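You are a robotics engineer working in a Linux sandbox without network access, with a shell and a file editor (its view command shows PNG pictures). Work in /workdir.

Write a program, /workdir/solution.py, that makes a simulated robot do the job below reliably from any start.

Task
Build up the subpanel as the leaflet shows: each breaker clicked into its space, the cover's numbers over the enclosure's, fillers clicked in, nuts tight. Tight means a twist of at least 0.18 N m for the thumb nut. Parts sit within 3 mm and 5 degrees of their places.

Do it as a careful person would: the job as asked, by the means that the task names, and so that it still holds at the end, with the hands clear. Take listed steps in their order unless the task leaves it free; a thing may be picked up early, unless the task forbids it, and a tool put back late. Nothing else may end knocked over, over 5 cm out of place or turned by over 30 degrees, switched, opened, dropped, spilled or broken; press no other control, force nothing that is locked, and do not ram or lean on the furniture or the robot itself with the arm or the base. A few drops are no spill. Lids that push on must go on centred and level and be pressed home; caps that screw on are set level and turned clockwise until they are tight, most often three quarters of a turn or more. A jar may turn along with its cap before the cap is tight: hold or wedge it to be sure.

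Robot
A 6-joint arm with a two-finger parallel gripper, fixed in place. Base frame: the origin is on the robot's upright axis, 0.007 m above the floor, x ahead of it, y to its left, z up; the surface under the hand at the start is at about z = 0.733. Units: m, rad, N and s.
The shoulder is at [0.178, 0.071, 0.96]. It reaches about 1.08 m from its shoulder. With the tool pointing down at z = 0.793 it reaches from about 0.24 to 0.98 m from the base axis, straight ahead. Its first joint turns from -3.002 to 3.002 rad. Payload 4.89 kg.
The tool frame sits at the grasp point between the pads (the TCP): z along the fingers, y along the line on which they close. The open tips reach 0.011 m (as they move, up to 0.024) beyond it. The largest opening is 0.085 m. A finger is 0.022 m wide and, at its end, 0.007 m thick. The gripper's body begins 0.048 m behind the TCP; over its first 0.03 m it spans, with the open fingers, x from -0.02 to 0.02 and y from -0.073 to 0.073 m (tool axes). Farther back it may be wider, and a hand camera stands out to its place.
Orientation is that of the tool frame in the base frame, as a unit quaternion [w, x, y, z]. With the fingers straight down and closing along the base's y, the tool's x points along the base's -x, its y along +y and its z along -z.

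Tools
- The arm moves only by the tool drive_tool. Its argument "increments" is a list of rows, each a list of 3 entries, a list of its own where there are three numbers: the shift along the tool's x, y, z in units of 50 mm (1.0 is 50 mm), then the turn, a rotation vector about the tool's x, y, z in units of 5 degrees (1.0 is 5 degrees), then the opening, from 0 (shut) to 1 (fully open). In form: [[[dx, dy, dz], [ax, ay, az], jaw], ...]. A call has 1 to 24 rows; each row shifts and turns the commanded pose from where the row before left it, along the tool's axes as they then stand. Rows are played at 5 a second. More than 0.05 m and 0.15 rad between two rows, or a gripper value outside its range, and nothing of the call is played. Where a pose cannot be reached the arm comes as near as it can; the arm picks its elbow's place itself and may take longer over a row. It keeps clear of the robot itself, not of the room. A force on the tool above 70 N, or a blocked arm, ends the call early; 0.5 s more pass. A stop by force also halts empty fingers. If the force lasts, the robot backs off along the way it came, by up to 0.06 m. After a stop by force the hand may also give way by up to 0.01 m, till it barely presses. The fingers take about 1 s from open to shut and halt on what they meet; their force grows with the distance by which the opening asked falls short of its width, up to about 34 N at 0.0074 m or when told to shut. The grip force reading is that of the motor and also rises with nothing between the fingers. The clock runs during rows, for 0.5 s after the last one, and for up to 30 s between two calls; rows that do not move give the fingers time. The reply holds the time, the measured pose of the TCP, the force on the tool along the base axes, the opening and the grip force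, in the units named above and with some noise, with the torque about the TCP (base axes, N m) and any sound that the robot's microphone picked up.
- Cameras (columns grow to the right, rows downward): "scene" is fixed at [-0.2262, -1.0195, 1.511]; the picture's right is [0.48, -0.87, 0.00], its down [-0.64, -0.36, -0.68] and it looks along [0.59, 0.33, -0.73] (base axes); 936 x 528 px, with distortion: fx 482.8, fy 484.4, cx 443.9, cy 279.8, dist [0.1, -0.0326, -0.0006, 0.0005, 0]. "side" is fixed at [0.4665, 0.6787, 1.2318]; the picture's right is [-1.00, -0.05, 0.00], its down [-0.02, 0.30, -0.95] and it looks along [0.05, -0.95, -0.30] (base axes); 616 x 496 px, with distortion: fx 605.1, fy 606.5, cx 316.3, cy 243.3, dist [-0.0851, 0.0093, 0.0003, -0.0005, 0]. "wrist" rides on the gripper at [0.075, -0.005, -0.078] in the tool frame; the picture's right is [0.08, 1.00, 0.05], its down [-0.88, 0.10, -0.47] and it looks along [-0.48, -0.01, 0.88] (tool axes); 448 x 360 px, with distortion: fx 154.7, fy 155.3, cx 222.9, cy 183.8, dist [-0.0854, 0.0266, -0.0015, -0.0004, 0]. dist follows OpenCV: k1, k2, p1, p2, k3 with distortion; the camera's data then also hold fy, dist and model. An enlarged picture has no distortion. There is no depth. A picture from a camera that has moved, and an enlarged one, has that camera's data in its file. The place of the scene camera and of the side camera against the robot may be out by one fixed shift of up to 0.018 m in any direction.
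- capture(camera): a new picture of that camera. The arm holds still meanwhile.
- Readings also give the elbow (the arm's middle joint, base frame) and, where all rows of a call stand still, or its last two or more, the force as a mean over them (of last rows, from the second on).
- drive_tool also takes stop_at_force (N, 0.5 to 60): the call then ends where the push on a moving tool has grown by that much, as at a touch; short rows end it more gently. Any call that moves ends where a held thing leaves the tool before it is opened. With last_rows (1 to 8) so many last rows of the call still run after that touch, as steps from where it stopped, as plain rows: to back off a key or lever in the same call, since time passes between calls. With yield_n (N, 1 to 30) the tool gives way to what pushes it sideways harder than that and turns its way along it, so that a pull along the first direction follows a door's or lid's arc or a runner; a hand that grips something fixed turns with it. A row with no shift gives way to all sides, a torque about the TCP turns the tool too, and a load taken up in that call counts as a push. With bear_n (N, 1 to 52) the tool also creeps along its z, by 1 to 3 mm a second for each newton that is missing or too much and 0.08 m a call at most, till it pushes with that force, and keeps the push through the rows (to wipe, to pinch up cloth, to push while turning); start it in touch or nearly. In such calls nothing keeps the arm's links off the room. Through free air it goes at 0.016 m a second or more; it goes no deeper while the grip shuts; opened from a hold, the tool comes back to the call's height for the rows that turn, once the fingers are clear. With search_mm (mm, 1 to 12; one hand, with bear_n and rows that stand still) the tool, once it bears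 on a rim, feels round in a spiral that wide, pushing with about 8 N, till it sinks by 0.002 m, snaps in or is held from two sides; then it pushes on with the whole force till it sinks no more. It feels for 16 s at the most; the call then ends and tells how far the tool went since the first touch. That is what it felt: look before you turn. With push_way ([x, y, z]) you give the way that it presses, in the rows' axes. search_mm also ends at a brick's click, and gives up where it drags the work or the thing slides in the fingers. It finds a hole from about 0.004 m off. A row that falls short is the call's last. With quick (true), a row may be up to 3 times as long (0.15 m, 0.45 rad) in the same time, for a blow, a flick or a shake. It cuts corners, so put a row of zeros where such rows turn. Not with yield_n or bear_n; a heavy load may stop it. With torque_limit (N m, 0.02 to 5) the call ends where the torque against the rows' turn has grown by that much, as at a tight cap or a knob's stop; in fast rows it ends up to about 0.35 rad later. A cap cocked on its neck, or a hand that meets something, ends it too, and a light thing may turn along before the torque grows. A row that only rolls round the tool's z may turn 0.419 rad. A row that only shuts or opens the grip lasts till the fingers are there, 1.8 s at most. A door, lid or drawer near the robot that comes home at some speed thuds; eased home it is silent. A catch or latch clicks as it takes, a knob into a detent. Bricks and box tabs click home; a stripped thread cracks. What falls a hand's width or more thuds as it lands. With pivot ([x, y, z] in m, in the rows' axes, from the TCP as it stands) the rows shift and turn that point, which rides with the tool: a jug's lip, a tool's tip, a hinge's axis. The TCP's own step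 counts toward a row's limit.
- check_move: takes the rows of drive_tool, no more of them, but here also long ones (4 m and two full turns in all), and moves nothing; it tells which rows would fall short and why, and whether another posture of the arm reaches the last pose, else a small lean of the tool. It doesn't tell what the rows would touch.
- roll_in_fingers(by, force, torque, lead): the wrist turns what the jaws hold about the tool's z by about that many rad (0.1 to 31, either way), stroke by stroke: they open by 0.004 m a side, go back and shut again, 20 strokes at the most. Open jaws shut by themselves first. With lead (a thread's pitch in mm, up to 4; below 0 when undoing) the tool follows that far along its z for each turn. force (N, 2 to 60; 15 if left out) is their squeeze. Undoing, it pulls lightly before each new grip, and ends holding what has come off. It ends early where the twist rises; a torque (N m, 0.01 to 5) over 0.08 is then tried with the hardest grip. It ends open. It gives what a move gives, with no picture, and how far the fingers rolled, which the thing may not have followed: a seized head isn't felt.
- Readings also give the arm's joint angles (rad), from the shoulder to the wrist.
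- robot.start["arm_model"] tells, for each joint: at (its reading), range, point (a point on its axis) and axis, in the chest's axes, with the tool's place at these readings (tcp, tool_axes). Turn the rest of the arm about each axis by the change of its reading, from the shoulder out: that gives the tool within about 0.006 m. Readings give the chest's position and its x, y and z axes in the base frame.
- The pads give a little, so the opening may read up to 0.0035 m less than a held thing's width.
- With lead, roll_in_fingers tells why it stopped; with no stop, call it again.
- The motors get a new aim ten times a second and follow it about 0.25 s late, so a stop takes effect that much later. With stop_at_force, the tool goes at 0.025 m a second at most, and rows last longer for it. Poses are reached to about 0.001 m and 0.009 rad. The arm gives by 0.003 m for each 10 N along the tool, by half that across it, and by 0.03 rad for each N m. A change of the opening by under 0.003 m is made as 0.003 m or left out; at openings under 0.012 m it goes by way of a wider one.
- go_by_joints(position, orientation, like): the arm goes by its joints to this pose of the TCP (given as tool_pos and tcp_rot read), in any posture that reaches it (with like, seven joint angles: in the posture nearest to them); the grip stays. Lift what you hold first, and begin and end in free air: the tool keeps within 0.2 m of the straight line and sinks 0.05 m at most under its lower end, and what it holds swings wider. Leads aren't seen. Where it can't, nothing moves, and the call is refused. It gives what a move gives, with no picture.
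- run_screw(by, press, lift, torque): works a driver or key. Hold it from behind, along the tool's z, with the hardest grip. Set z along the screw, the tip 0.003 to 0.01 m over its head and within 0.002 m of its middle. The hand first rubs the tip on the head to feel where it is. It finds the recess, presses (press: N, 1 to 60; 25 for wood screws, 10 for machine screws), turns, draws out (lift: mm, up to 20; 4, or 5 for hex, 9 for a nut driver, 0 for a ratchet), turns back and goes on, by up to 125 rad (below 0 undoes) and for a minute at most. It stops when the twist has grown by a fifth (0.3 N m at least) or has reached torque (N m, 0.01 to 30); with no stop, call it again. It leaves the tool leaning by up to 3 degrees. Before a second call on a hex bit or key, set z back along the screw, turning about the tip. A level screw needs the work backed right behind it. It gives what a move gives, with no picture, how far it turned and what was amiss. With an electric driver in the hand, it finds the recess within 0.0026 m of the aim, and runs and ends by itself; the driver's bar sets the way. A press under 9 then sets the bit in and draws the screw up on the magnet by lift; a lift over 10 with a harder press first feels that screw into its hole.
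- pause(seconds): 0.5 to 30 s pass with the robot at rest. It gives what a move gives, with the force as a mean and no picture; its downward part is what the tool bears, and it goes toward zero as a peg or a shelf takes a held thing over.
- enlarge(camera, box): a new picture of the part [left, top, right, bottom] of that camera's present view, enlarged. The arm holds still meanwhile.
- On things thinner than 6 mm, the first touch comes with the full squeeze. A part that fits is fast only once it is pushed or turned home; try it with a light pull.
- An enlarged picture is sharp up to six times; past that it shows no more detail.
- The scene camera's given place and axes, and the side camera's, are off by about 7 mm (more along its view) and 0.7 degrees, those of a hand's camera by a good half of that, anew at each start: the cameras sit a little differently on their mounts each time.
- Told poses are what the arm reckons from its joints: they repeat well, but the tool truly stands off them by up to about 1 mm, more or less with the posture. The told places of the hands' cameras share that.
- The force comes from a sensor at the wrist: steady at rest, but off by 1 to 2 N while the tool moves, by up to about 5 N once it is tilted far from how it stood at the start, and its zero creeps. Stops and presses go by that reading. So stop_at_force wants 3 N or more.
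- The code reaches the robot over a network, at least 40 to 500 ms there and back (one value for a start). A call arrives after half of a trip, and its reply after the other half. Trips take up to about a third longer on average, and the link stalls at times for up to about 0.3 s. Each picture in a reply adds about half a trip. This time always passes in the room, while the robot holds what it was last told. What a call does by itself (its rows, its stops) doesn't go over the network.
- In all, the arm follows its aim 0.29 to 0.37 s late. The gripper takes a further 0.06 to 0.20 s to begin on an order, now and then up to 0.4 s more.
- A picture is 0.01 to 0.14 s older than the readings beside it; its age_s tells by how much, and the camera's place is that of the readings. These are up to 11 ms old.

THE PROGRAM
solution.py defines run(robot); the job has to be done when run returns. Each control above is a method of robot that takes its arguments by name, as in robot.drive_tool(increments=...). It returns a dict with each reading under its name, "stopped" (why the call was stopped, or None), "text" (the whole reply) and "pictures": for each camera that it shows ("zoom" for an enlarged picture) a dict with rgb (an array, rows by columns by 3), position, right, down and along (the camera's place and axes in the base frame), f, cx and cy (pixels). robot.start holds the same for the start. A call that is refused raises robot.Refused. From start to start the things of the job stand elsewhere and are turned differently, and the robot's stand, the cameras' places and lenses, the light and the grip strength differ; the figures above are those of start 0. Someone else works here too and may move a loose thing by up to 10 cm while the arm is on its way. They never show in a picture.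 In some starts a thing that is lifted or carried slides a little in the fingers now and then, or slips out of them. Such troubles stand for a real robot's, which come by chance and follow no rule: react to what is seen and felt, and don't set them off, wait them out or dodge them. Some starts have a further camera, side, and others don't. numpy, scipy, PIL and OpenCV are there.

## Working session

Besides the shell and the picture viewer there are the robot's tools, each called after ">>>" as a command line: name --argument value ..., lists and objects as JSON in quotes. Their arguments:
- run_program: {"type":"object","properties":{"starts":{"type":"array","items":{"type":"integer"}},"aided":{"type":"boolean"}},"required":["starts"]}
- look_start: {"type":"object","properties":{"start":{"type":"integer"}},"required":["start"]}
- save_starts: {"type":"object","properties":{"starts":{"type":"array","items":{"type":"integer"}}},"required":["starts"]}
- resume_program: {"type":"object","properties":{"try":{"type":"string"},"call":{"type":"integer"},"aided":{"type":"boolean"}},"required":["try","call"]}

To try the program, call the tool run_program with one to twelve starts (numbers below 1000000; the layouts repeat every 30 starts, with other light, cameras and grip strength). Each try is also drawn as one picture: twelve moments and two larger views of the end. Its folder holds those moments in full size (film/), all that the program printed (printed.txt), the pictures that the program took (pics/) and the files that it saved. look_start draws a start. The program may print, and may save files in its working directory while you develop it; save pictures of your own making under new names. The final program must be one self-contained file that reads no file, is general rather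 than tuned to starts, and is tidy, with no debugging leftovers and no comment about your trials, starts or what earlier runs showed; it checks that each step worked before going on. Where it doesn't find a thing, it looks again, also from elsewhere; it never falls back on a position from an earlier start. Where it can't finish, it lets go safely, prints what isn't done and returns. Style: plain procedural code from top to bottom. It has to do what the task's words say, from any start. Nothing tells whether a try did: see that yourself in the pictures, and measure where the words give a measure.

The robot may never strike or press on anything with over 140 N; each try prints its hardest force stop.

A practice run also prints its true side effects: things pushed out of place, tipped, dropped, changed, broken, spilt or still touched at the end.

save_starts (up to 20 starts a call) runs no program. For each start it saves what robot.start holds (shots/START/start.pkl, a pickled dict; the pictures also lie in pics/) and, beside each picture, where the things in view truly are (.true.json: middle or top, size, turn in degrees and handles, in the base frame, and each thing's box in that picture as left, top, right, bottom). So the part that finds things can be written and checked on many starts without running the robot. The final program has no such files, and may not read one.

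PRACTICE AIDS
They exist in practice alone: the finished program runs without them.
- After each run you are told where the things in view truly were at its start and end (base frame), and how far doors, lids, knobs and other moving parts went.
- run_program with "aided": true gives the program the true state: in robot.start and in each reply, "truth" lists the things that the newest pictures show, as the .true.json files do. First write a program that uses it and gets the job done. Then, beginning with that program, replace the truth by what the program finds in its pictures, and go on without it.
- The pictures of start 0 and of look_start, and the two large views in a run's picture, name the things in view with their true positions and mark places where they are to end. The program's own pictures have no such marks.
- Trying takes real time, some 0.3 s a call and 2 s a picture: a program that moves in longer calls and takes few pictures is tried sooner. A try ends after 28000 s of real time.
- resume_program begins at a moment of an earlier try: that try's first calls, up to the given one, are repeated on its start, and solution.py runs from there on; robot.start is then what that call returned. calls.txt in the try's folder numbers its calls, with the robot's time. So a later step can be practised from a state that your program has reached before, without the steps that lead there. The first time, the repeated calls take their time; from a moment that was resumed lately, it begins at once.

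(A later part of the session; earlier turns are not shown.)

View /workdir/v/m0.jpg

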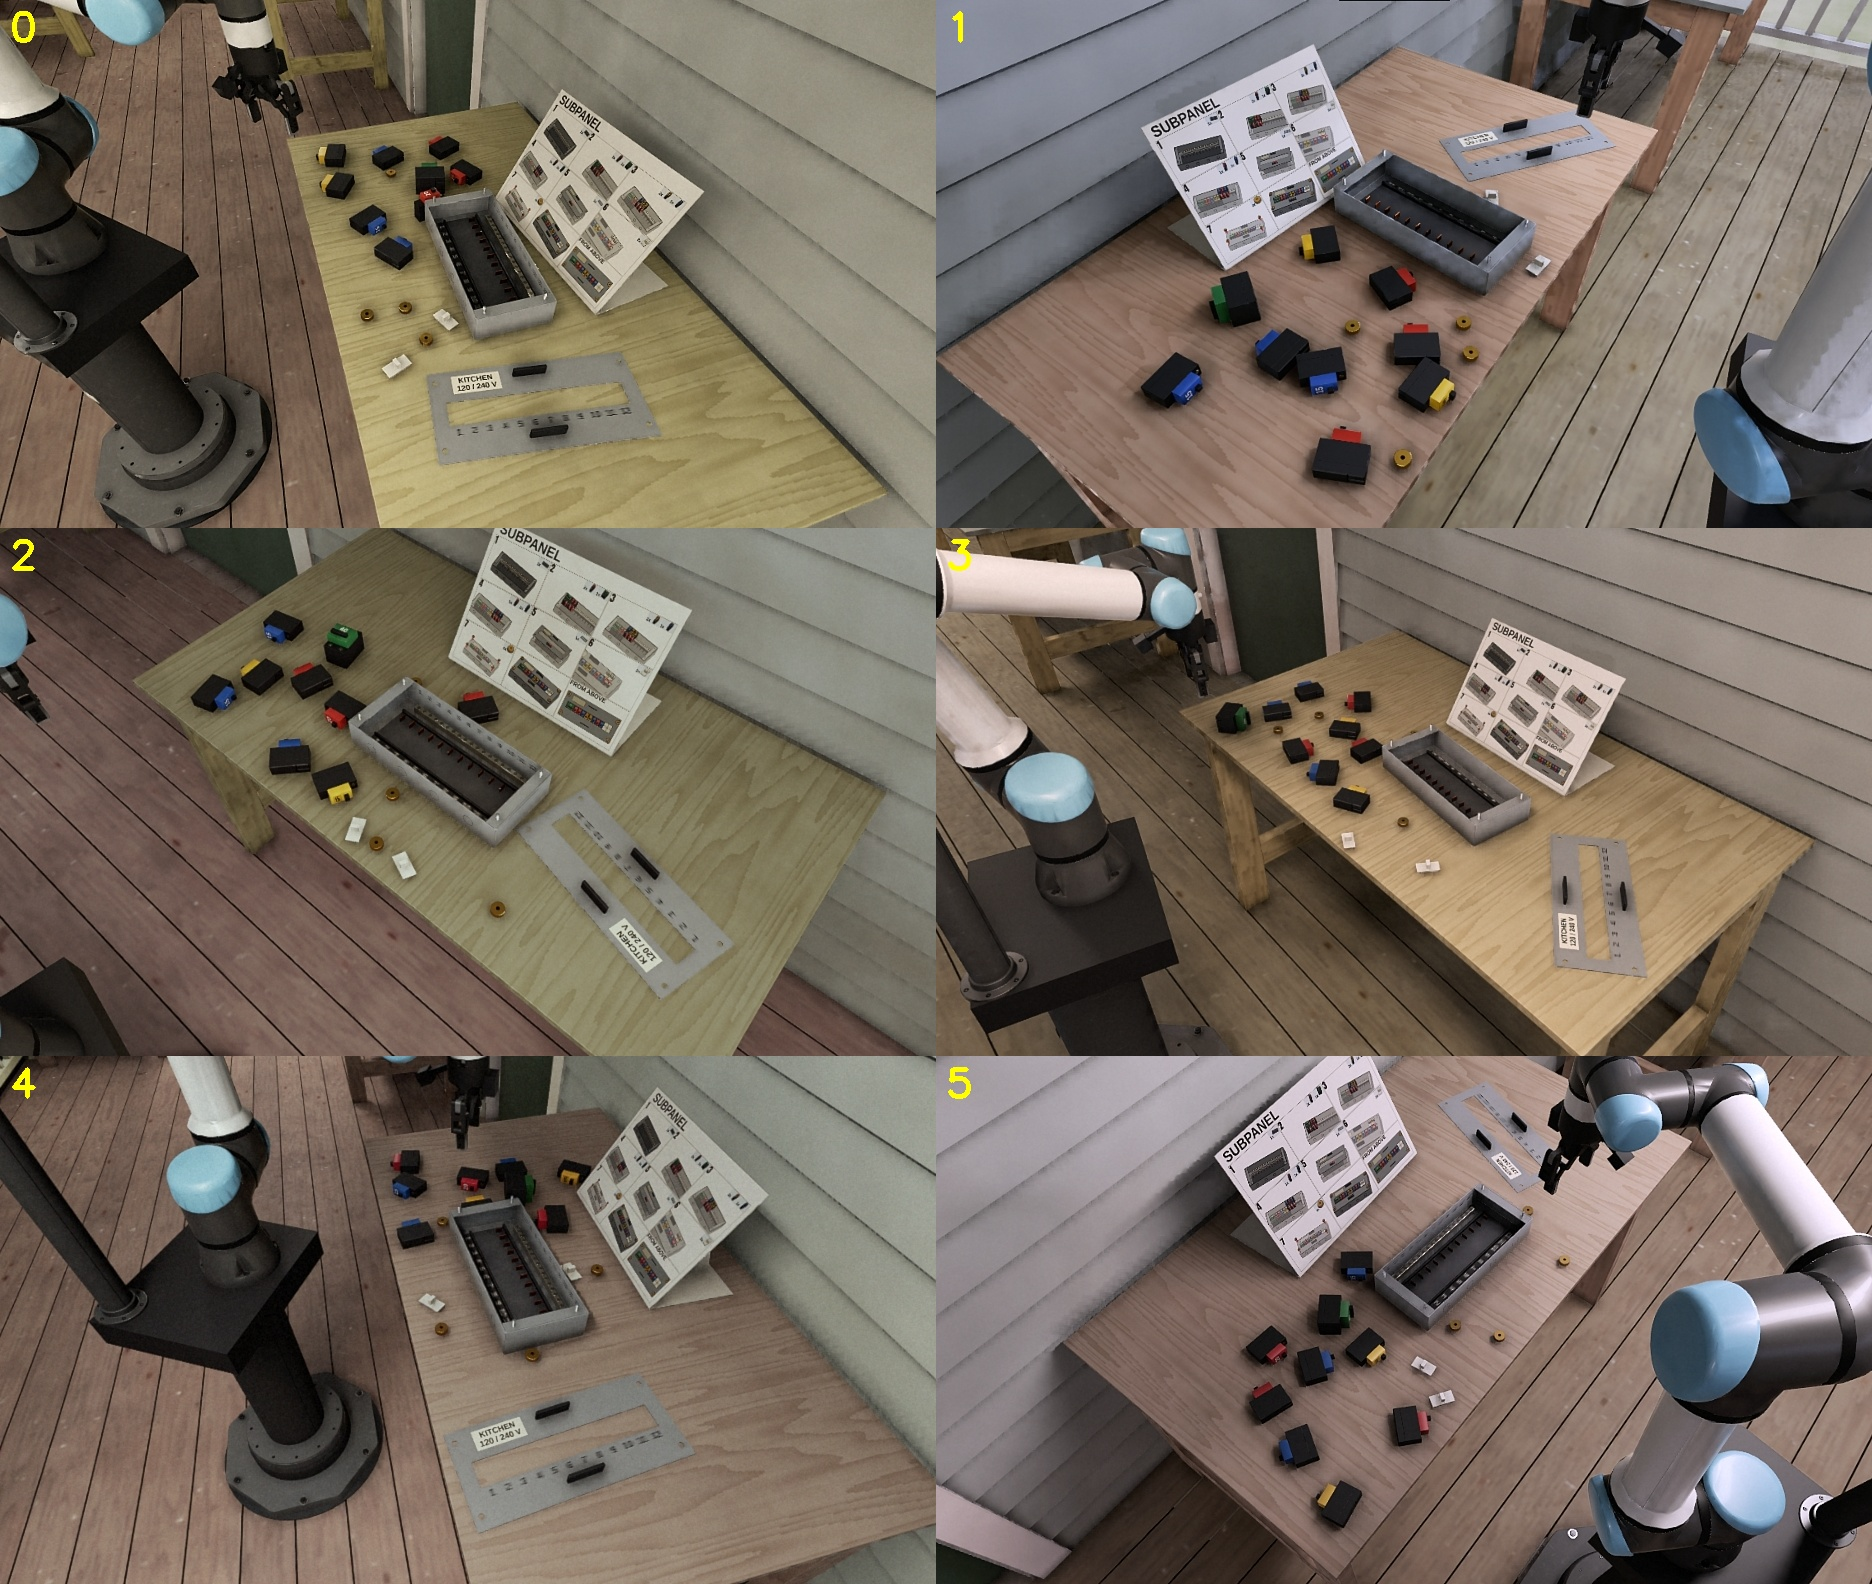

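View /workdir/v/m1.jpg

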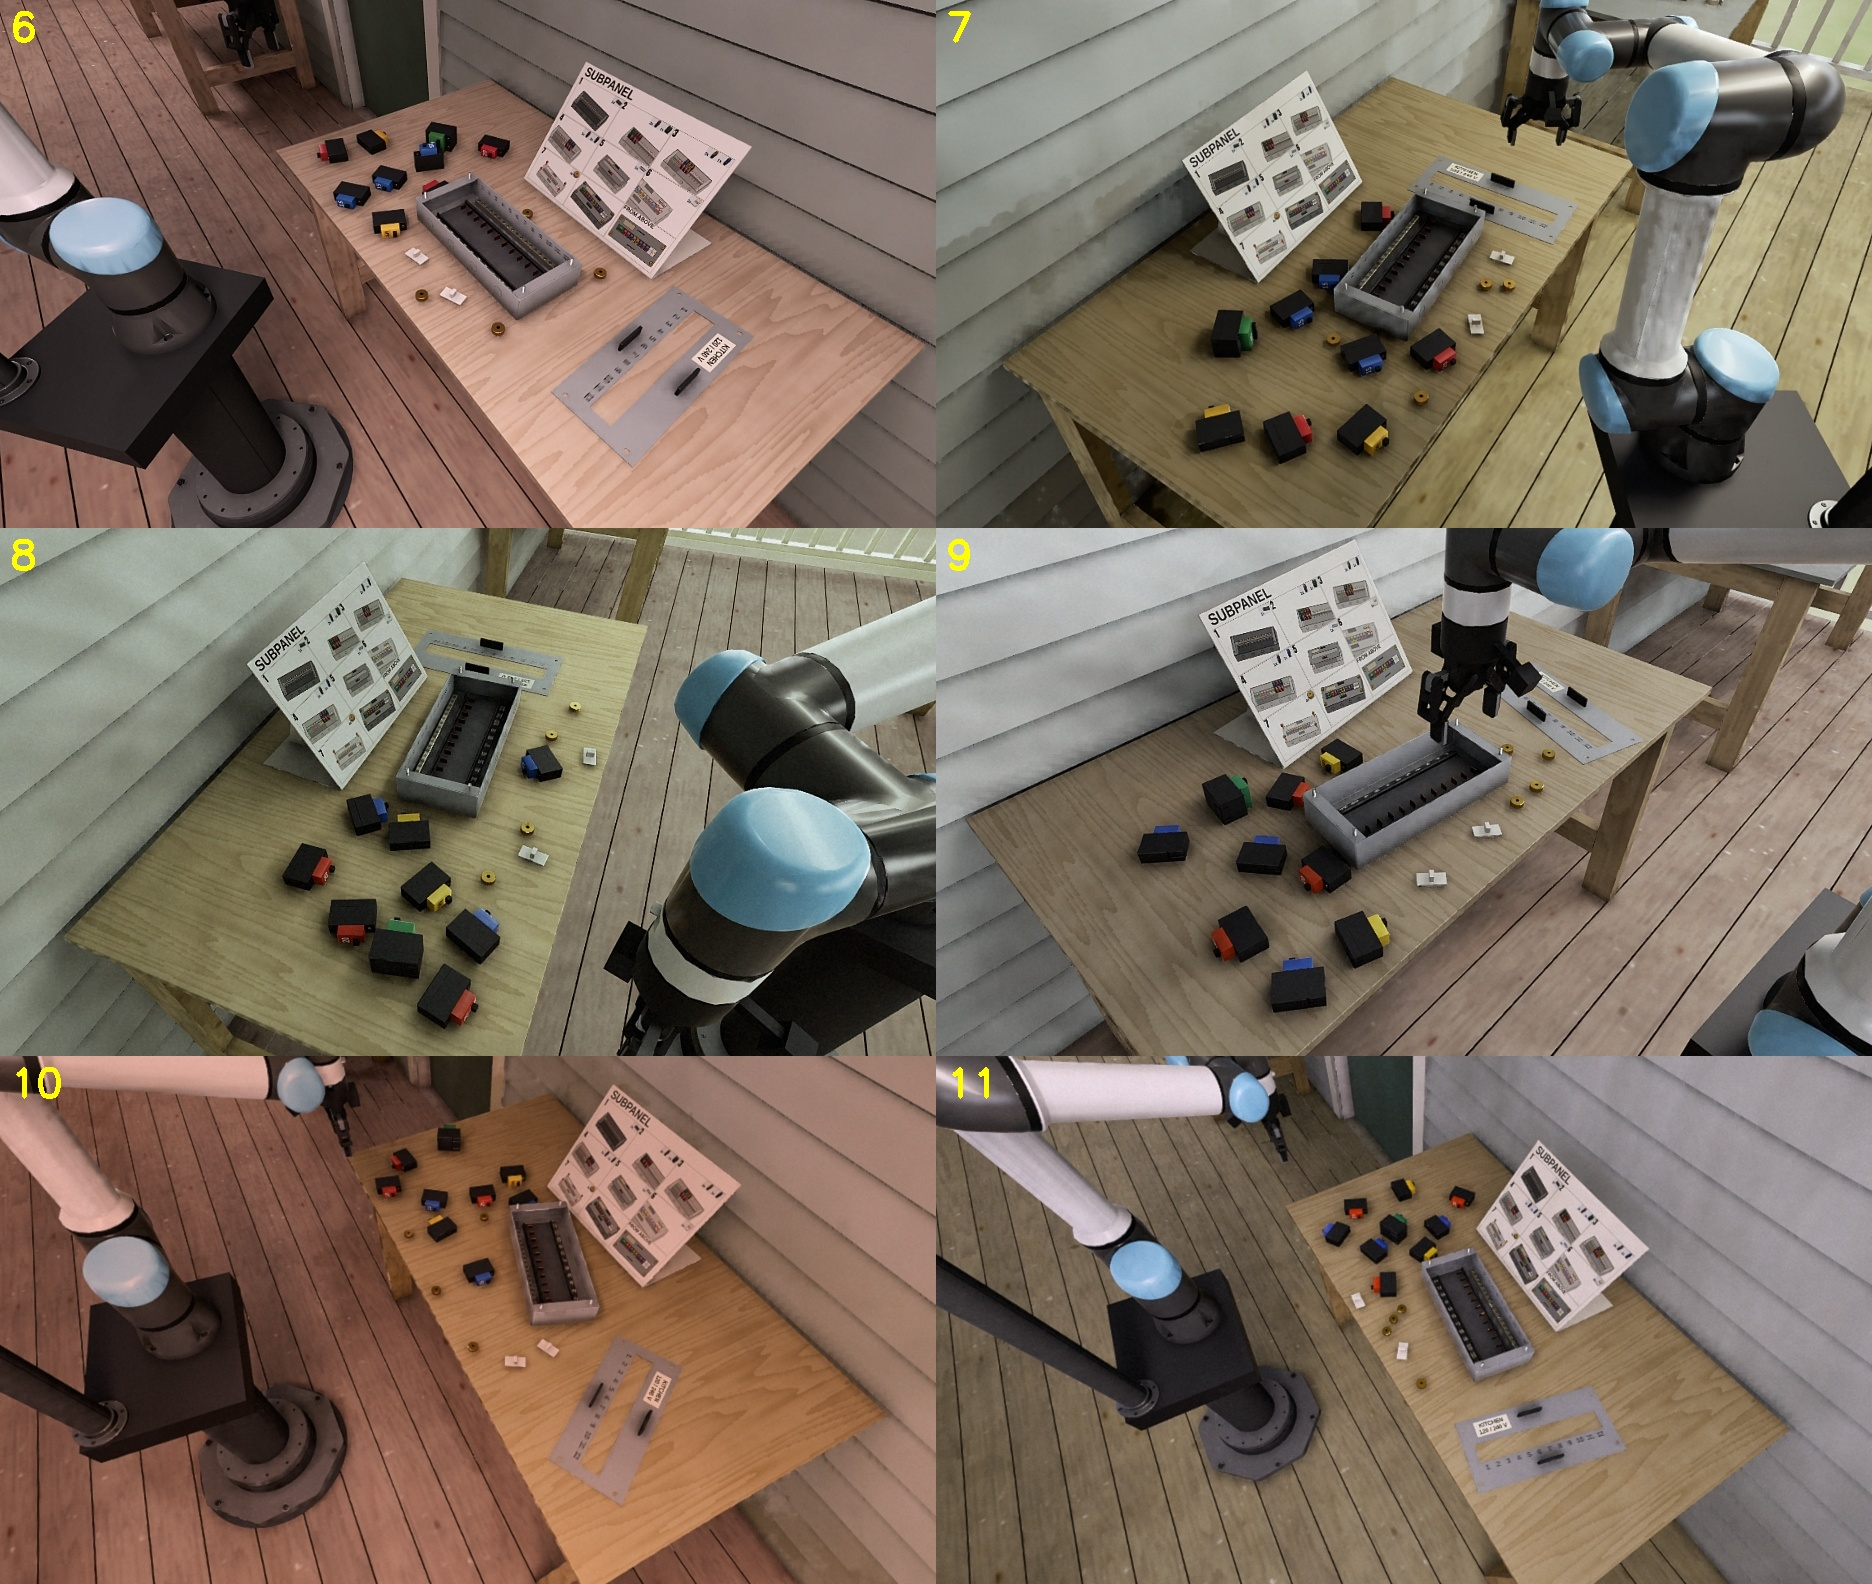

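```bash
cd /workdir; cat > v/plan.py <<'E'
import json,glob,pickle,cv2,numpy as np
tiles=[]
for i in range(30):
    T={}
    for f in glob.glob(f'shots/{i}/pics/*.true.json'):
        for t in json.load(open(f))['things']:
            T[(t['name'],tuple(t['centre']))]=t
    d=pickle.load(open(f'shots/{i}/start.pkl','rb'))
    e=[t for t in T.values() if 'encl' in t['name']][0]
    c=[t for t in T.values() if 'cover' in t['name']][0]
    b=[t for t in T.values() if 'breaker' in t['name']]
    r=[np.hypot(*t['centre'][:2]) for t in b]
    print(i,'enc',e['centre'],'r%.2f'%np.hypot(*e['centre'][:2]),e['yaw'],e['size'][0],'z',e['foot_top_z'][0],'cov r%.2f'%np.hypot(*c['centre'][:2]),c['tilt'],'br',len(b),'r %.2f-%.2f'%(min(r),max(r)),[(t['name'][0],t['tilt'],round(t['foot_top_z'][1]-t['foot_top_z'][0],3)) for t in b if t['foot_top_z'][1]-t['foot_top_z'][0]>.056], [(t['name'][:3],t['tilt']) for t in T.values() if t['name'][:3] in('fil','thu') and t['tilt']], set(t['name'] for t in T.values())-{'subpanel enclosure','subpanel cover','red breaker','blue breaker','green breaker','yellow breaker','filler plate','thumb nut'})
E
python3 v/plan.py
```

```text
0 enc [0.491, -0.728, 0.774] r0.88 -134.0 0.374 z 0.733 cov r0.99 0 br 9 r 0.62-0.95 [('r', 0, 0.076)] [] set()
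1 enc [0.721, -0.267, 0.781] r0.77 -13.0 0.367 z 0.741 cov r0.90 0 br 9 r 0.57-0.95 [] [] set()
2 enc [0.85, 0.056, 0.788] r0.85 -82.0 0.364 z 0.749 cov r0.96 0 br 9 r 0.68-1.00 [('g', 0, 0.074)] [] set()
3 enc [0.804, -0.018, 0.777] r0.80 98.0 0.34 z 0.74 cov r0.97 0 br 9 r 0.59-0.87 [] [] set()
4 enc [0.59, 0.162, 0.776] r0.61 -57.0 0.379 z 0.735 cov r0.79 0 br 9 r 0.42-0.88 [] [] set()
5 enc [0.748, -0.122, 0.78] r0.76 -86.0 0.342 z 0.743 cov r1.05 0 br 9 r 0.57-0.90 [] [] set()
6 enc [0.555, 0.389, 0.778] r0.68 -39.0 0.376 z 0.737 cov r0.93 0 br 9 r 0.49-0.89 [('b', 0, 0.076)] [] set()
7 enc [0.514, 0.431, 0.79] r0.67 -30.0 0.375 z 0.749 cov r0.80 0 br 9 r 0.48-0.85 [] [] set()
8 enc [0.828, 0.082, 0.776] r0.83 -73.0 0.373 z 0.736 cov r0.99 0 br 9 r 0.67-1.00 [] [] set()
9 enc [0.725, 0.065, 0.78] r0.73 88.0 0.347 z 0.743 cov r0.82 0 br 9 r 0.62-1.01 [] [] set()
10 enc [0.912, -0.074, 0.775] r0.91 76.0 0.35 z 0.738 cov r1.00 0 br 9 r 0.69-1.00 [] [] set()
11 enc [0.744, -0.29, 0.784] r0.80 -95.0 0.367 z 0.744 cov r0.97 0 br 9 r 0.53-0.94 [] [] set()
12 enc [0.683, -0.236, 0.791] r0.72 -99.0 0.39 z 0.749 cov r0.87 0 br 9 r 0.56-1.06 [] [] set()
13 enc [0.792, 0.032, 0.784] r0.79 -83.0 0.35 z 0.746 cov r0.97 0 br 9 r 0.69-1.09 [] [] set()
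14 enc [0.822, -0.087, 0.788] r0.83 -80.0 0.369 z 0.748 cov r0.99 0 br 9 r 0.60-0.96 [('y', 0, 0.075)] [] set()
15 enc [0.82, -0.237, 0.782] r0.85 61.0 0.379 z 0.741 cov r1.04 0 br 9 r 0.61-0.98 [] [] set()
16 enc [0.748, -0.188, 0.782] r0.77 -109.0 0.364 z 0.742 cov r0.96 0 br 9 r 0.60-0.92 [] [] set()
17 enc [0.822, -0.088, 0.779] r0.83 -81.0 0.337 z 0.742 cov r1.08 0 br 9 r 0.58-0.97 [] [] set()
18 enc [0.652, -0.262, 0.78] r0.70 -96.0 0.334 z 0.744 cov r0.87 0 br 9 r 0.52-0.90 [('b', 0, 0.068)] [] set()
19 enc [0.862, -0.024, 0.773] r0.86 -69.0 0.339 z 0.737 cov r0.98 0 br 9 r 0.65-1.06 [] [] set()
20 enc [0.841, -0.286, 0.772] r0.89 -79.0 0.356 z 0.733 cov r1.08 0 br 9 r 0.65-0.98 [('r', 0, 0.072)] [] set()
21 enc [0.753, -0.265, 0.79] r0.80 -103.0 0.386 z 0.749 cov r0.96 0 br 9 r 0.67-1.02 [] [] set()
22 enc [0.778, -0.058, 0.786] r0.78 -112.0 0.34 z 0.749 cov r0.92 0 br 9 r 0.53-0.94 [] [] set()
23 enc [0.731, -0.204, 0.781] r0.76 -96.0 0.363 z 0.742 cov r0.97 0 br 9 r 0.57-0.95 [] [] set()
24 enc [0.748, -0.069, 0.782] r0.75 -84.0 0.353 z 0.743 cov r1.06 0 br 9 r 0.56-1.00 [('g', 0, 0.072), ('y', 0, 0.072)] [] set()
25 enc [0.741, -0.317, 0.774] r0.81 -103.0 0.381 z 0.732 cov r0.96 0 br 9 r 0.57-0.96 [] [] set()
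26 enc [0.742, -0.348, 0.782] r0.82 -99.0 0.361 z 0.743 cov r0.99 0 br 9 r 0.62-0.98 [('y', 0, 0.073)] [] set()
27 enc [0.908, -0.165, 0.775] r0.92 -87.0 0.338 z 0.738 cov r0.96 0 br 9 r 0.63-1.07 [] [] set()
28 enc [0.777, -0.029, 0.772] r0.78 -84.0 0.348 z 0.734 cov r0.96 0 br 9 r 0.62-0.92 [] [] set()
29 enc [0.749, -0.3, 0.769] r0.81 -110.0 0.341 z 0.733 cov r0.98 0 br 9 r 0.59-0.98 [] [] set()
```

```bash
cd /workdir; mkdir -p src; cat > src/base0.py <<'E'
import numpy as np, cv2, pickle
from scipy.spatial.transform import Rotation as Rot
S={}
def note(r):
    S['r']=r
    q=r['tcp_rot']
    S['p']=np.array(r['tool_pos'],float); S['R']=Rot.from_quat([q[1],q[2],q[3],q[0]]).as_matrix()
    return r
def down(yaw,pitch=0.0):
    """camera looks towards yaw; pitch>0 leans fingers towards yaw"""
    R=Rot.from_euler('z',yaw).as_matrix()@np.diag([-1.,1,-1])
    return R@Rot.from_euler('y',-pitch).as_matrix()
def rows_to(p0,R0,p,R,jaw,step=0.045,turn=0.14):
    rv=Rot.from_matrix(R0.T@R).as_rotvec()
    n=int(max(1,np.ceil(np.linalg.norm(p-p0)/step),np.ceil(np.linalg.norm(rv)/turn)))
    rows=[];Rc=R0
    for i in range(n):
        rows.append([(Rc.T@(p-p0)/n/0.05).tolist(),(np.degrees(rv)/n/5).tolist(),jaw])
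        Rc=Rc@Rot.from_rotvec(rv/n).as_matrix()
    return rows
def move(robot,p,R=None,jaw=None,step=0.045,**k):
    if R is None:R=S['R']
    if jaw is None: jaw=S.get('jaw',1.0)
    S['jaw']=jaw
    p=np.array(p,float)
    rows=rows_to(S['p'],S['R'],p,R,jaw,step)
    for i in range(0,len(rows),24):
        r=note(robot.drive_tool(increments=rows[i:i+24],**k))
        if r['stopped']:break
    print('move',p.round(4),'err',((S['p']-p)*1000).round(1),np.degrees(Rot.from_matrix(R.T@S['R']).as_rotvec()).round(2),r['stopped'],r['time_s'],r['contact_force'],list(r['pictures']))
    return r
def proj(c,P):
    P=np.atleast_2d(P)-c['position']
    x=P@c['right']/(P@c['along']);y=P@c['down']/(P@c['along'])
    k1,k2,p1,p2,k3=c.get('dist',[0]*5)
    r=x*x+y*y;g=1+k1*r+k2*r*r+k3*r**3
    return np.c_[c['f']*(x*g+2*p1*x*y+p2*(r+2*x*x))+c['cx'],c.get('fy',c['f'])*(y*g+p1*(r+2*y*y)+2*p2*x*y)+c['cy']]
def zoom(robot,name,c,P,rad):
    u=proj(c,P)[0];h=c['f']*rad/np.linalg.norm(P-c['position'])
    H,W=c['rgb'].shape[:2]
    b=[int(max(0,u[0]-h*W/H)),int(max(0,u[1]-h)),int(min(W,u[0]+h*W/H)),int(min(H,u[1]+h))]
    r=robot.enlarge(camera=name,box=b)
    z=r['pictures']['zoom']
    print('zoom',b,{k:(v if k!='rgb' else v.shape) for k,v in z.items()})
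    return z
E
cat src/base0.py > solution.py; cat >> solution.py <<'E'
def run(robot):
    note(robot.start)
    print(robot.start.get('truth'))
    r=robot.enlarge(camera='scene',box=[480,80,720,320]);print(r['text'], r.keys())
    e=np.array([0.491,-0.728,0.774])
    yaw=np.radians(-44)
    f=np.array([np.cos(yaw),np.sin(yaw),0])
    r=move(robot,e+[0,0,0.22],down(yaw))
    print(r['text'],r.keys())
    r=robot.capture(camera='wrist');print(r['text'],r.keys())
    c=r['pictures']['wrist']
    zoom(robot,'wrist',c,e,0.17)
    zoom(robot,'wrist',c,e-[0,0,.02],0.07)
    r=move(robot,e+[0,0,0.19]-0.05*f,down(yaw,0.4))
    r=robot.capture(camera='wrist');c=r['pictures']['wrist']
    zoom(robot,'wrist',c,e+0.25*f+[0,0,0.1],0.17)
E
```

```text
(no output)
```

>>> run_program --starts '[0]' --aided true

```text
start 0: the program ran to its end; ended at 5 s after 8 calls; force stops 0; side effects: none; picture: runs/003_start0/film.png
truly, at the start (base frame, m): subpanel enclosure middle [0.491, -0.728, 0.774], turned -134.0 degrees; subpanel cover middle [0.235, -0.96, 0.746], turned -52.0 degrees; green breaker middle [0.694, -0.475, 0.759], turned 61.0 degrees; red breaker middle [0.767, -0.535, 0.746], turned -156.0 degrees; red breaker middle [0.857, -0.418, 0.746], turned 112.0 degrees; blue breaker middle [0.734, -0.308, 0.746], turned 113.0 degrees; yellow breaker middle [0.66, -0.178, 0.746], turned 160.0 degrees; yellow breaker middle [0.559, -0.271, 0.746], turned 145.0 degrees; blue breaker middle [0.483, -0.436, 0.746], turned -64.0 degrees; red breaker middle [0.59, -0.537, 0.771], turned 60.0 degrees; blue breaker middle [0.431, -0.542, 0.746], turned 31.0 degrees; filler plate middle [0.175, -0.706, 0.743], turned -112.0 degrees; filler plate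 middle [0.315, -0.732, 0.743], turned 160.0 degrees; thumb nut middle [0.678, -0.364, 0.74], turned -6.0 degrees; thumb nut middle [0.251, -0.724, 0.74], turned 177.0 degrees; thumb nut middle [0.244, -0.59, 0.74], turned -152.0 degrees
truly, at the end (base frame, m): subpanel enclosure middle [0.491, -0.728, 0.774], turned -134.0 degrees; subpanel cover middle [0.235, -0.96, 0.746], turned -52.0 degrees; green breaker middle [0.694, -0.475, 0.759], turned 61.0 degrees; red breaker middle [0.767, -0.535, 0.746], turned -156.0 degrees; red breaker middle [0.857, -0.418, 0.746], turned 112.0 degrees; blue breaker middle [0.734, -0.308, 0.746], turned 113.0 degrees; yellow breaker middle [0.66, -0.178, 0.746], turned 160.0 degrees; yellow breaker middle [0.559, -0.271, 0.746], turned 145.0 degrees; blue breaker middle [0.483, -0.436, 0.746], turned -64.0 degrees; red breaker middle [0.59, -0.537, 0.771], turned 60.0 degrees; blue breaker middle [0.431, -0.542, 0.746], turned 31.0 degrees; filler plate middle [0.175, -0.706, 0.743], turned -112.0 degrees; filler plate middle [0.315, -0.732, 0.743], turned 160.0 degrees; thumb nut middle [0.678, -0.364, 0.74], turned -6.0 degrees; thumb nut middle [0.251, -0.724, 0.74], turned 177.0 degrees; thumb nut middle [0.244, -0.59, 0.74], turned -152.0 degrees
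e': [0.315, -0.732, 0.743], 'size': [0.026, 0.05, 0.021], 'yaw': 160.0, 'tilt': 0, 'foot_top_z': [0.733, 0.754]}, {'name': 'thumb nut', 'centre': [0.678, -0.364, 0.74], 'size': [0.026, 0.026, 0.015], 'yaw': -6.0, 'tilt': 0, 'foot_top_z': [0.733, 0.748]}, {'name': 'thumb nut', 'centre': [0.251, -0.724, 0.74], 'size': [0.026, 0.026, 0.015], 'yaw': 177.0, 'tilt': 0, 'foot_top_z': [0.733, 0.748]}, {'name': 'thumb nut', 'centre': [0.244, -0.59, 0.74], 'size': [0.026, 0.026, 0.015], 'yaw': -152.0, 'tilt': 0, 'foot_top_z': [0.733, 0.748]}]
2.23 times; it has an f, cx and cy of its own dict_keys(['stopped', 'text', '2.23 times; it has an f, cx and cy of its own', 'truth', 'pictures'])
move [ 0.491 -0.728  0.994] err [-0.5  0.4  0.2] [0.   0.   0.16] None 2.9 [-0.3, -0.7, -1.4] []
time_s: 2.9
tool_pos: [0.4905, -0.7276, 0.9942]
tcp_rot: [0.0, 0.376, 0.927, 0.0]
contact_force: [-0.3, -0.7, -1.4]
ft_torque: [0.13, -0.02, 0.03]
finger_gap: 0.0851
grip_force: 0.1
joint angles: [-1.196, 0.941, 0.0, 0.564, 1.506, 1.571, -0.426]
elbow: [0.1919, -0.3171, 1.2102]
joints allow a turn about the tool's z of: [3.491, -2.618]
chest position: [-0.0001, -0.0002, 0.9601]
chest axes: [[1.0, -0.0001, 0.0], [0.0001, 1.0, 0.0], [0.0, 0.0, 1.0]] dict_keys(['stopped', 'text', 'time_s', 'tool_pos', 'tcp_rot', 'contact_force', 'ft_torque', 'finger_gap', 'grip_force', 'joint angles', 'elbow', "joints allow a turn about the tool's z of", 'chest position', 'chest axes', 'truth', 'pictures'])
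taken dict_keys(['stopped', 'text', 'taken', 'truth', 'pictures'])
zoom [124, 59, 336, 229] {'position': array([ 0.434 , -0.6796,  1.0742]), 'right': array([ 0.6321,  0.773 , -0.0524]), 'down': array([ 0.6973, -0.5381,  0.4734]), 'along': array([ 0.3378, -0.3358, -0.8793]), 'f': 306.2, 'cx': 208.3, 'cy': 263.4, 'age_s': 0.031, 'rgb': (358, 448, 3)}
zoom [189, 109, 271, 175] {'position': array([ 0.4341, -0.6796,  1.0742]), 'right': array([ 0.632 ,  0.7731, -0.0525]), 'down': array([ 0.6973, -0.5379,  0.4736]), 'along': array([ 0.3379, -0.3359, -0.8792]), 'f': 820.5, 'cx': 184.9, 'cy': 404.8, 'age_s': 0.044, 'rgb': (358, 448, 3)}
move [ 0.455  -0.6933  0.964 ] err [0.7 0.2 0.5] [-0.2   0.09 -0.25] None 4.5 [-0.9, -0.3, -1.0] []
zoom [141, 177, 296, 302] {'position': array([ 0.3804, -0.6287,  1.009 ]), 'right': array([ 0.645 ,  0.7602, -0.078 ]), 'down': array([ 0.5179, -0.3599,  0.776 ]), 'along': array([ 0.5619, -0.5409, -0.6259]), 'f': 419.0, 'cx': 236.6, 'cy': 18.4, 'age_s': 0.033, 'rgb': (358, 448, 3)}
```

```bash
cd /workdir; ls -R runs/003_start0; cat runs/003_start0/calls.txt | cut -c1-200; cat > v/mont.py <<'E'
import sys,cv2,numpy as np
out,cols,sc=sys.argv[1],int(sys.argv[2]),float(sys.argv[3])
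ims=[cv2.imread(f) for f in sys.argv[4:]]
ims=[cv2.resize(i,None,fx=sc,fy=sc,interpolation=cv2.INTER_CUBIC if sc>1 else cv2.INTER_AREA) for i in ims]
H=max(i.shape[0] for i in ims);W=max(i.shape[1] for i in ims)
rows=-(-len(ims)//cols)
M=np.zeros((rows*H,cols*W,3),np.uint8)
for k,i in enumerate(ims):
    cv2.putText(i,sys.argv[4+k].split('/')[-1][:-4],(3,12),0,.4,(0,255,255),1)
    M[k//cols*H:k//cols*H+i.shape[0],k%cols*W:k%cols*W+i.shape[1]]=i
cv2.imwrite(out,M)
E
python3 v/mont.py v/a.jpg 3 1.4 $(ls runs/003_start0/pics/*.png | grep -v 000_ | tail -5)
```

```text
runs/003_start0:
calls.txt
film
film.png
pics
printed.txt
solution.py

runs/003_start0/film:
00_0s.png
01_0s.png
02_0s.png
03_0s.png
04_0s.png
05_0s.png
06_5s.png
07_5s.png
08_5s.png
09_5s.png
10_5s.png
11_5s.png

runs/003_start0/pics:
000_scene.json
000_scene.png
000_side.json
000_side.png
000_wrist.json
000_wrist.png
001_zoom.json
001_zoom.png
003_wrist.json
003_wrist.png
004_zoom.json
004_zoom.png
005_zoom.json
005_zoom.png
007_wrist.json
007_wrist.png
008_zoom.json
008_zoom.png
1 0.1 s enlarge
2 2.9 s drive_tool
3 3.0 s capture
4 3.0 s enlarge
5 3.1 s enlarge
6 4.5 s drive_tool
7 4.5 s capture
8 4.6 s enlarge
```

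View /workdir/v/a.jpg

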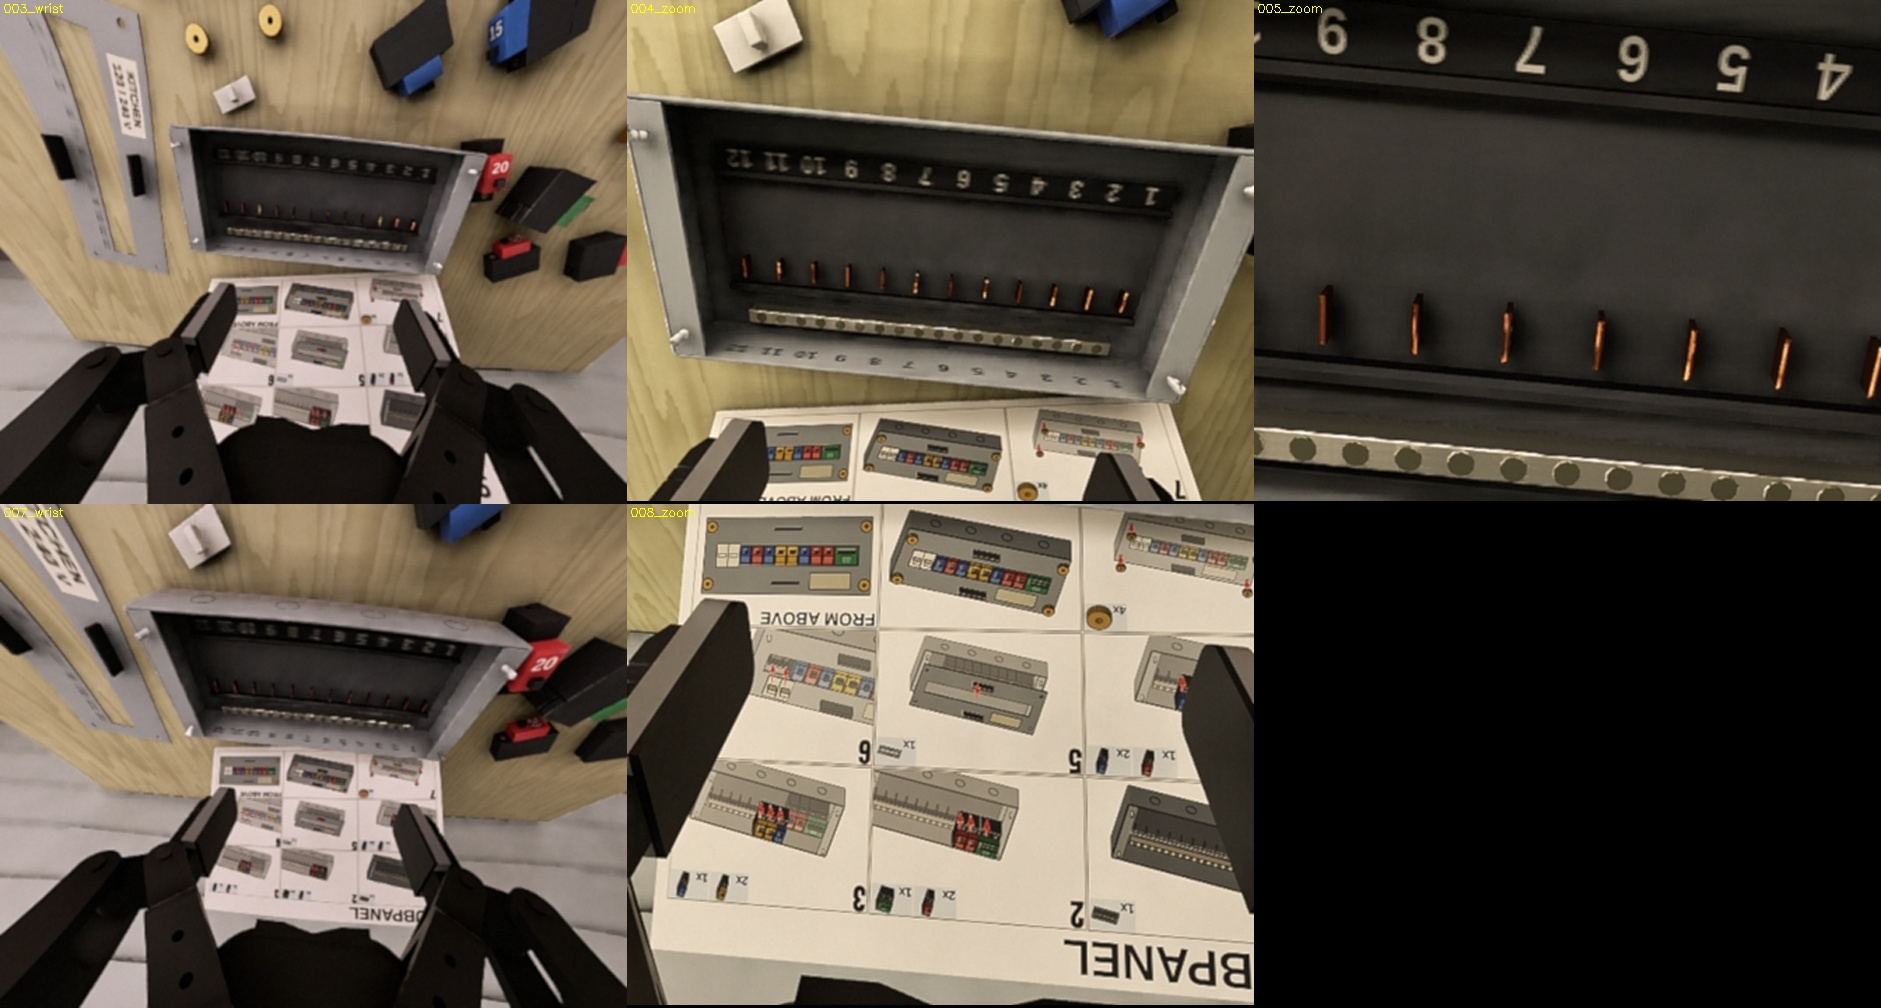

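```bash
cd /workdir; cat src/base0.py > solution.py; cat >> solution.py <<'E'
def run(robot):
    note(robot.start)
    e=np.array([0.491,-0.728,0.774])
    yaw=np.radians(-44)
    f=np.array([np.cos(yaw),np.sin(yaw),0])
    c=robot.start['pictures']['scene']
    for b in ([530,90,640,170],[570,140,670,210],[610,170,710,240],[500,140,600,220],[560,200,660,270],[490,180,590,260],[550,240,640,315]):
        robot.enlarge(camera='scene',box=b)
    for P in ([0.483, -0.436, 0.746],[0.431, -0.542, 0.746],[0.175, -0.706, 0.743],[0.244, -0.59, 0.74]):
        zoom(robot,'scene',c,np.array(P),0.06)
    c=robot.start['pictures']['side']
    for P in ([0.66, -0.178, 0.746],[0.734, -0.308, 0.746],[0.694, -0.475, 0.759],[0.59, -0.537, 0.771],[0.483, -0.436, 0.746],[0.175, -0.706, 0.743]):
        zoom(robot,'side',c,np.array(P),0.06)
E
```

```text
(no output)
```

>>> run_program --starts '[0]' --aided true

```text
start 0: the program ran to its end; ended at 1 s after 17 calls; force stops 0; side effects: none; picture: runs/004_start0/film.png
truly, at the start (base frame, m): subpanel enclosure middle [0.491, -0.728, 0.774], turned -134.0 degrees; subpanel cover middle [0.235, -0.96, 0.746], turned -52.0 degrees; green breaker middle [0.694, -0.475, 0.759], turned 61.0 degrees; red breaker middle [0.767, -0.535, 0.746], turned -156.0 degrees; red breaker middle [0.857, -0.418, 0.746], turned 112.0 degrees; blue breaker middle [0.734, -0.308, 0.746], turned 113.0 degrees; yellow breaker middle [0.66, -0.178, 0.746], turned 160.0 degrees; yellow breaker middle [0.559, -0.271, 0.746], turned 145.0 degrees; blue breaker middle [0.483, -0.436, 0.746], turned -64.0 degrees; red breaker middle [0.59, -0.537, 0.771], turned 60.0 degrees; blue breaker middle [0.431, -0.542, 0.746],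 turned 31.0 degrees; filler plate middle [0.175, -0.706, 0.743], turned -112.0 degrees; filler plate middle [0.315, -0.732, 0.743], turned 160.0 degrees; thumb nut middle [0.678, -0.364, 0.74], turned -6.0 degrees; thumb nut middle [0.251, -0.724, 0.74], turned 177.0 degrees; thumb nut middle [0.244, -0.59, 0.74], turned -152.0 degrees
truly, at the end (base frame, m): subpanel enclosure middle [0.491, -0.728, 0.774], turned -134.0 degrees; subpanel cover middle [0.235, -0.96, 0.746], turned -52.0 degrees; green breaker middle [0.694, -0.475, 0.759], turned 61.0 degrees; red breaker middle [0.767, -0.535, 0.746], turned -156.0 degrees; red breaker middle [0.857, -0.418, 0.746], turned 112.0 degrees; blue breaker middle [0.734, -0.308, 0.746], turned 113.0 degrees; yellow breaker middle [0.66, -0.178, 0.746], turned 160.0 degrees; yellow breaker middle [0.559, -0.271, 0.746], turned 145.0 degrees; blue breaker middle [0.483, -0.436, 0.746], turned -64.0 degrees; red breaker middle [0.59, -0.537, 0.771], turned 60.0 degrees; blue breaker middle [0.431, -0.542, 0.746], turned 31.0 degrees; filler plate middle [0.175, -0.706, 0.743], turned -112.0 degrees; filler plate middle [0.315, -0.732, 0.743], turned 160.0 degrees; thumb nut middle [0.678, -0.364, 0.74], turned -6.0 degrees; thumb nut middle [0.251, -0.724, 0.74], turned 177.0 degrees; thumb nut middle [0.244, -0.59, 0.74], turned -152.0 degrees
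 1.511 ]), 'right': array([ 0.485 , -0.8745,  0.    ]), 'down': array([-0.6415, -0.3558, -0.6796]), 'along': array([ 0.5944,  0.3296, -0.7335]), 'f': 4910.4, 'cx': 913.3, 'cy': 584.5, 'age_s': 0.017, 'rgb': (526, 936, 3)}
zoom [345, 330, 457, 393] {'position': array([-0.2262, -1.0195,  1.511 ]), 'right': array([ 0.485 , -0.8745,  0.    ]), 'down': array([-0.6415, -0.3558, -0.6796]), 'along': array([ 0.5944,  0.3296, -0.7335]), 'f': 4053.6, 'cx': 826.2, 'cy': -417.7, 'age_s': 0.031, 'rgb': (526, 936, 3)}
zoom [320, 285, 422, 342] {'position': array([-0.2262, -1.0195,  1.511 ]), 'right': array([ 0.485 , -0.8745,  0.    ]), 'down': array([-0.6415, -0.3558, -0.6796]), 'along': array([ 0.5944,  0.3296, -0.7335]), 'f': 4460.7, 'cx': 1137.6, 'cy': -47.1, 'age_s': 0.02, 'rgb': (526, 936, 3)}
zoom [179, 332, 269, 404] {'position': array([0.4665, 0.6787, 1.2318]), 'right': array([-0.9986, -0.0521,  0.    ]), 'down': array([-0.0157,  0.3019, -0.9532]), 'along': array([ 0.0496, -0.9519, -0.3023]), 'f': 4083.2, 'cx': 935.5, 'cy': -595.4, 'age_s': 0.033, 'rgb': (500, 616, 3)}
zoom [158, 299, 237, 363] {'position': array([0.4665, 0.6787, 1.2318]), 'right': array([-0.9986, -0.0521,  0.    ]), 'down': array([-0.0157,  0.3019, -0.9532]), 'along': array([ 0.0496, -0.9519, -0.3023]), 'f': 4649.0, 'cx': 1226.6, 'cy': -426.4, 'age_s': 0.046, 'rgb': (500, 616, 3)}
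zoom [200, 262, 271, 319] {'position': array([0.4665, 0.6787, 1.2318]), 'right': array([-0.9986, -0.0521,  0.    ]), 'down': array([-0.0157,  0.3019, -0.9532]), 'along': array([ 0.0496, -0.9519, -0.3023]), 'f': 5214.7, 'cx': 1006.3, 'cy': -157.3, 'age_s': 0.016, 'rgb': (500, 616, 3)}
zoom [253, 248, 322, 303] {'position': array([0.4665, 0.6787, 1.2318]), 'right': array([-0.9986, -0.0521,  0.    ]), 'down': array([-0.0157,  0.3019, -0.9532]), 'along': array([ 0.0496, -0.9519, -0.3023]), 'f': 5396.8, 'cx': 565.2, 'cy': -36.8, 'age_s': 0.029, 'rgb': (500, 616, 3)}
zoom [300, 276, 374, 336] {'position': array([0.4665, 0.6787, 1.2318]), 'right': array([-0.9986, -0.0521,  0.    ]), 'down': array([-0.0157,  0.3019, -0.9532]), 'along': array([ 0.0496, -0.9519, -0.3023]), 'f': 5021.1, 'cx': 135.7, 'cy': -270.1, 'age_s': 0.042, 'rgb': (500, 616, 3)}
zoom [436, 240, 496, 289] {'position': array([0.4665, 0.6787, 1.2318]), 'right': array([-0.9986, -0.0521,  0.    ]), 'down': array([-0.0157,  0.3019, -0.9532]), 'along': array([ 0.0496, -0.9519, -0.3023]), 'f': 6104.7, 'cx': -1212.1, 'cy': 35.1, 'age_s': 0.022, 'rgb': (500, 616, 3)}
```

```bash
cd /workdir; python3 v/mont.py v/a.jpg 3 0.8 runs/004_start0/pics/00[1-7]_zoom.png;  python3 - <<'E'
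import cv2,numpy as np,glob
fs=sorted(glob.glob('/workdir/runs/004_start0/pics/*zoom.png'))[7:]
for f in fs:
    i=cv2.imread(f); i=(255*(i/255.)**0.6).astype(np.uint8)
    H,W=i.shape[:2]
    i=i[:500,(W-616)//2:(W-616)//2+616]
    cv2.imwrite('/tmp/'+f.split('/')[-1],i)
E
python3 v/mont.py v/b.jpg 4 0.7 /tmp/0*zoom.png
```

```text
(no output)
```

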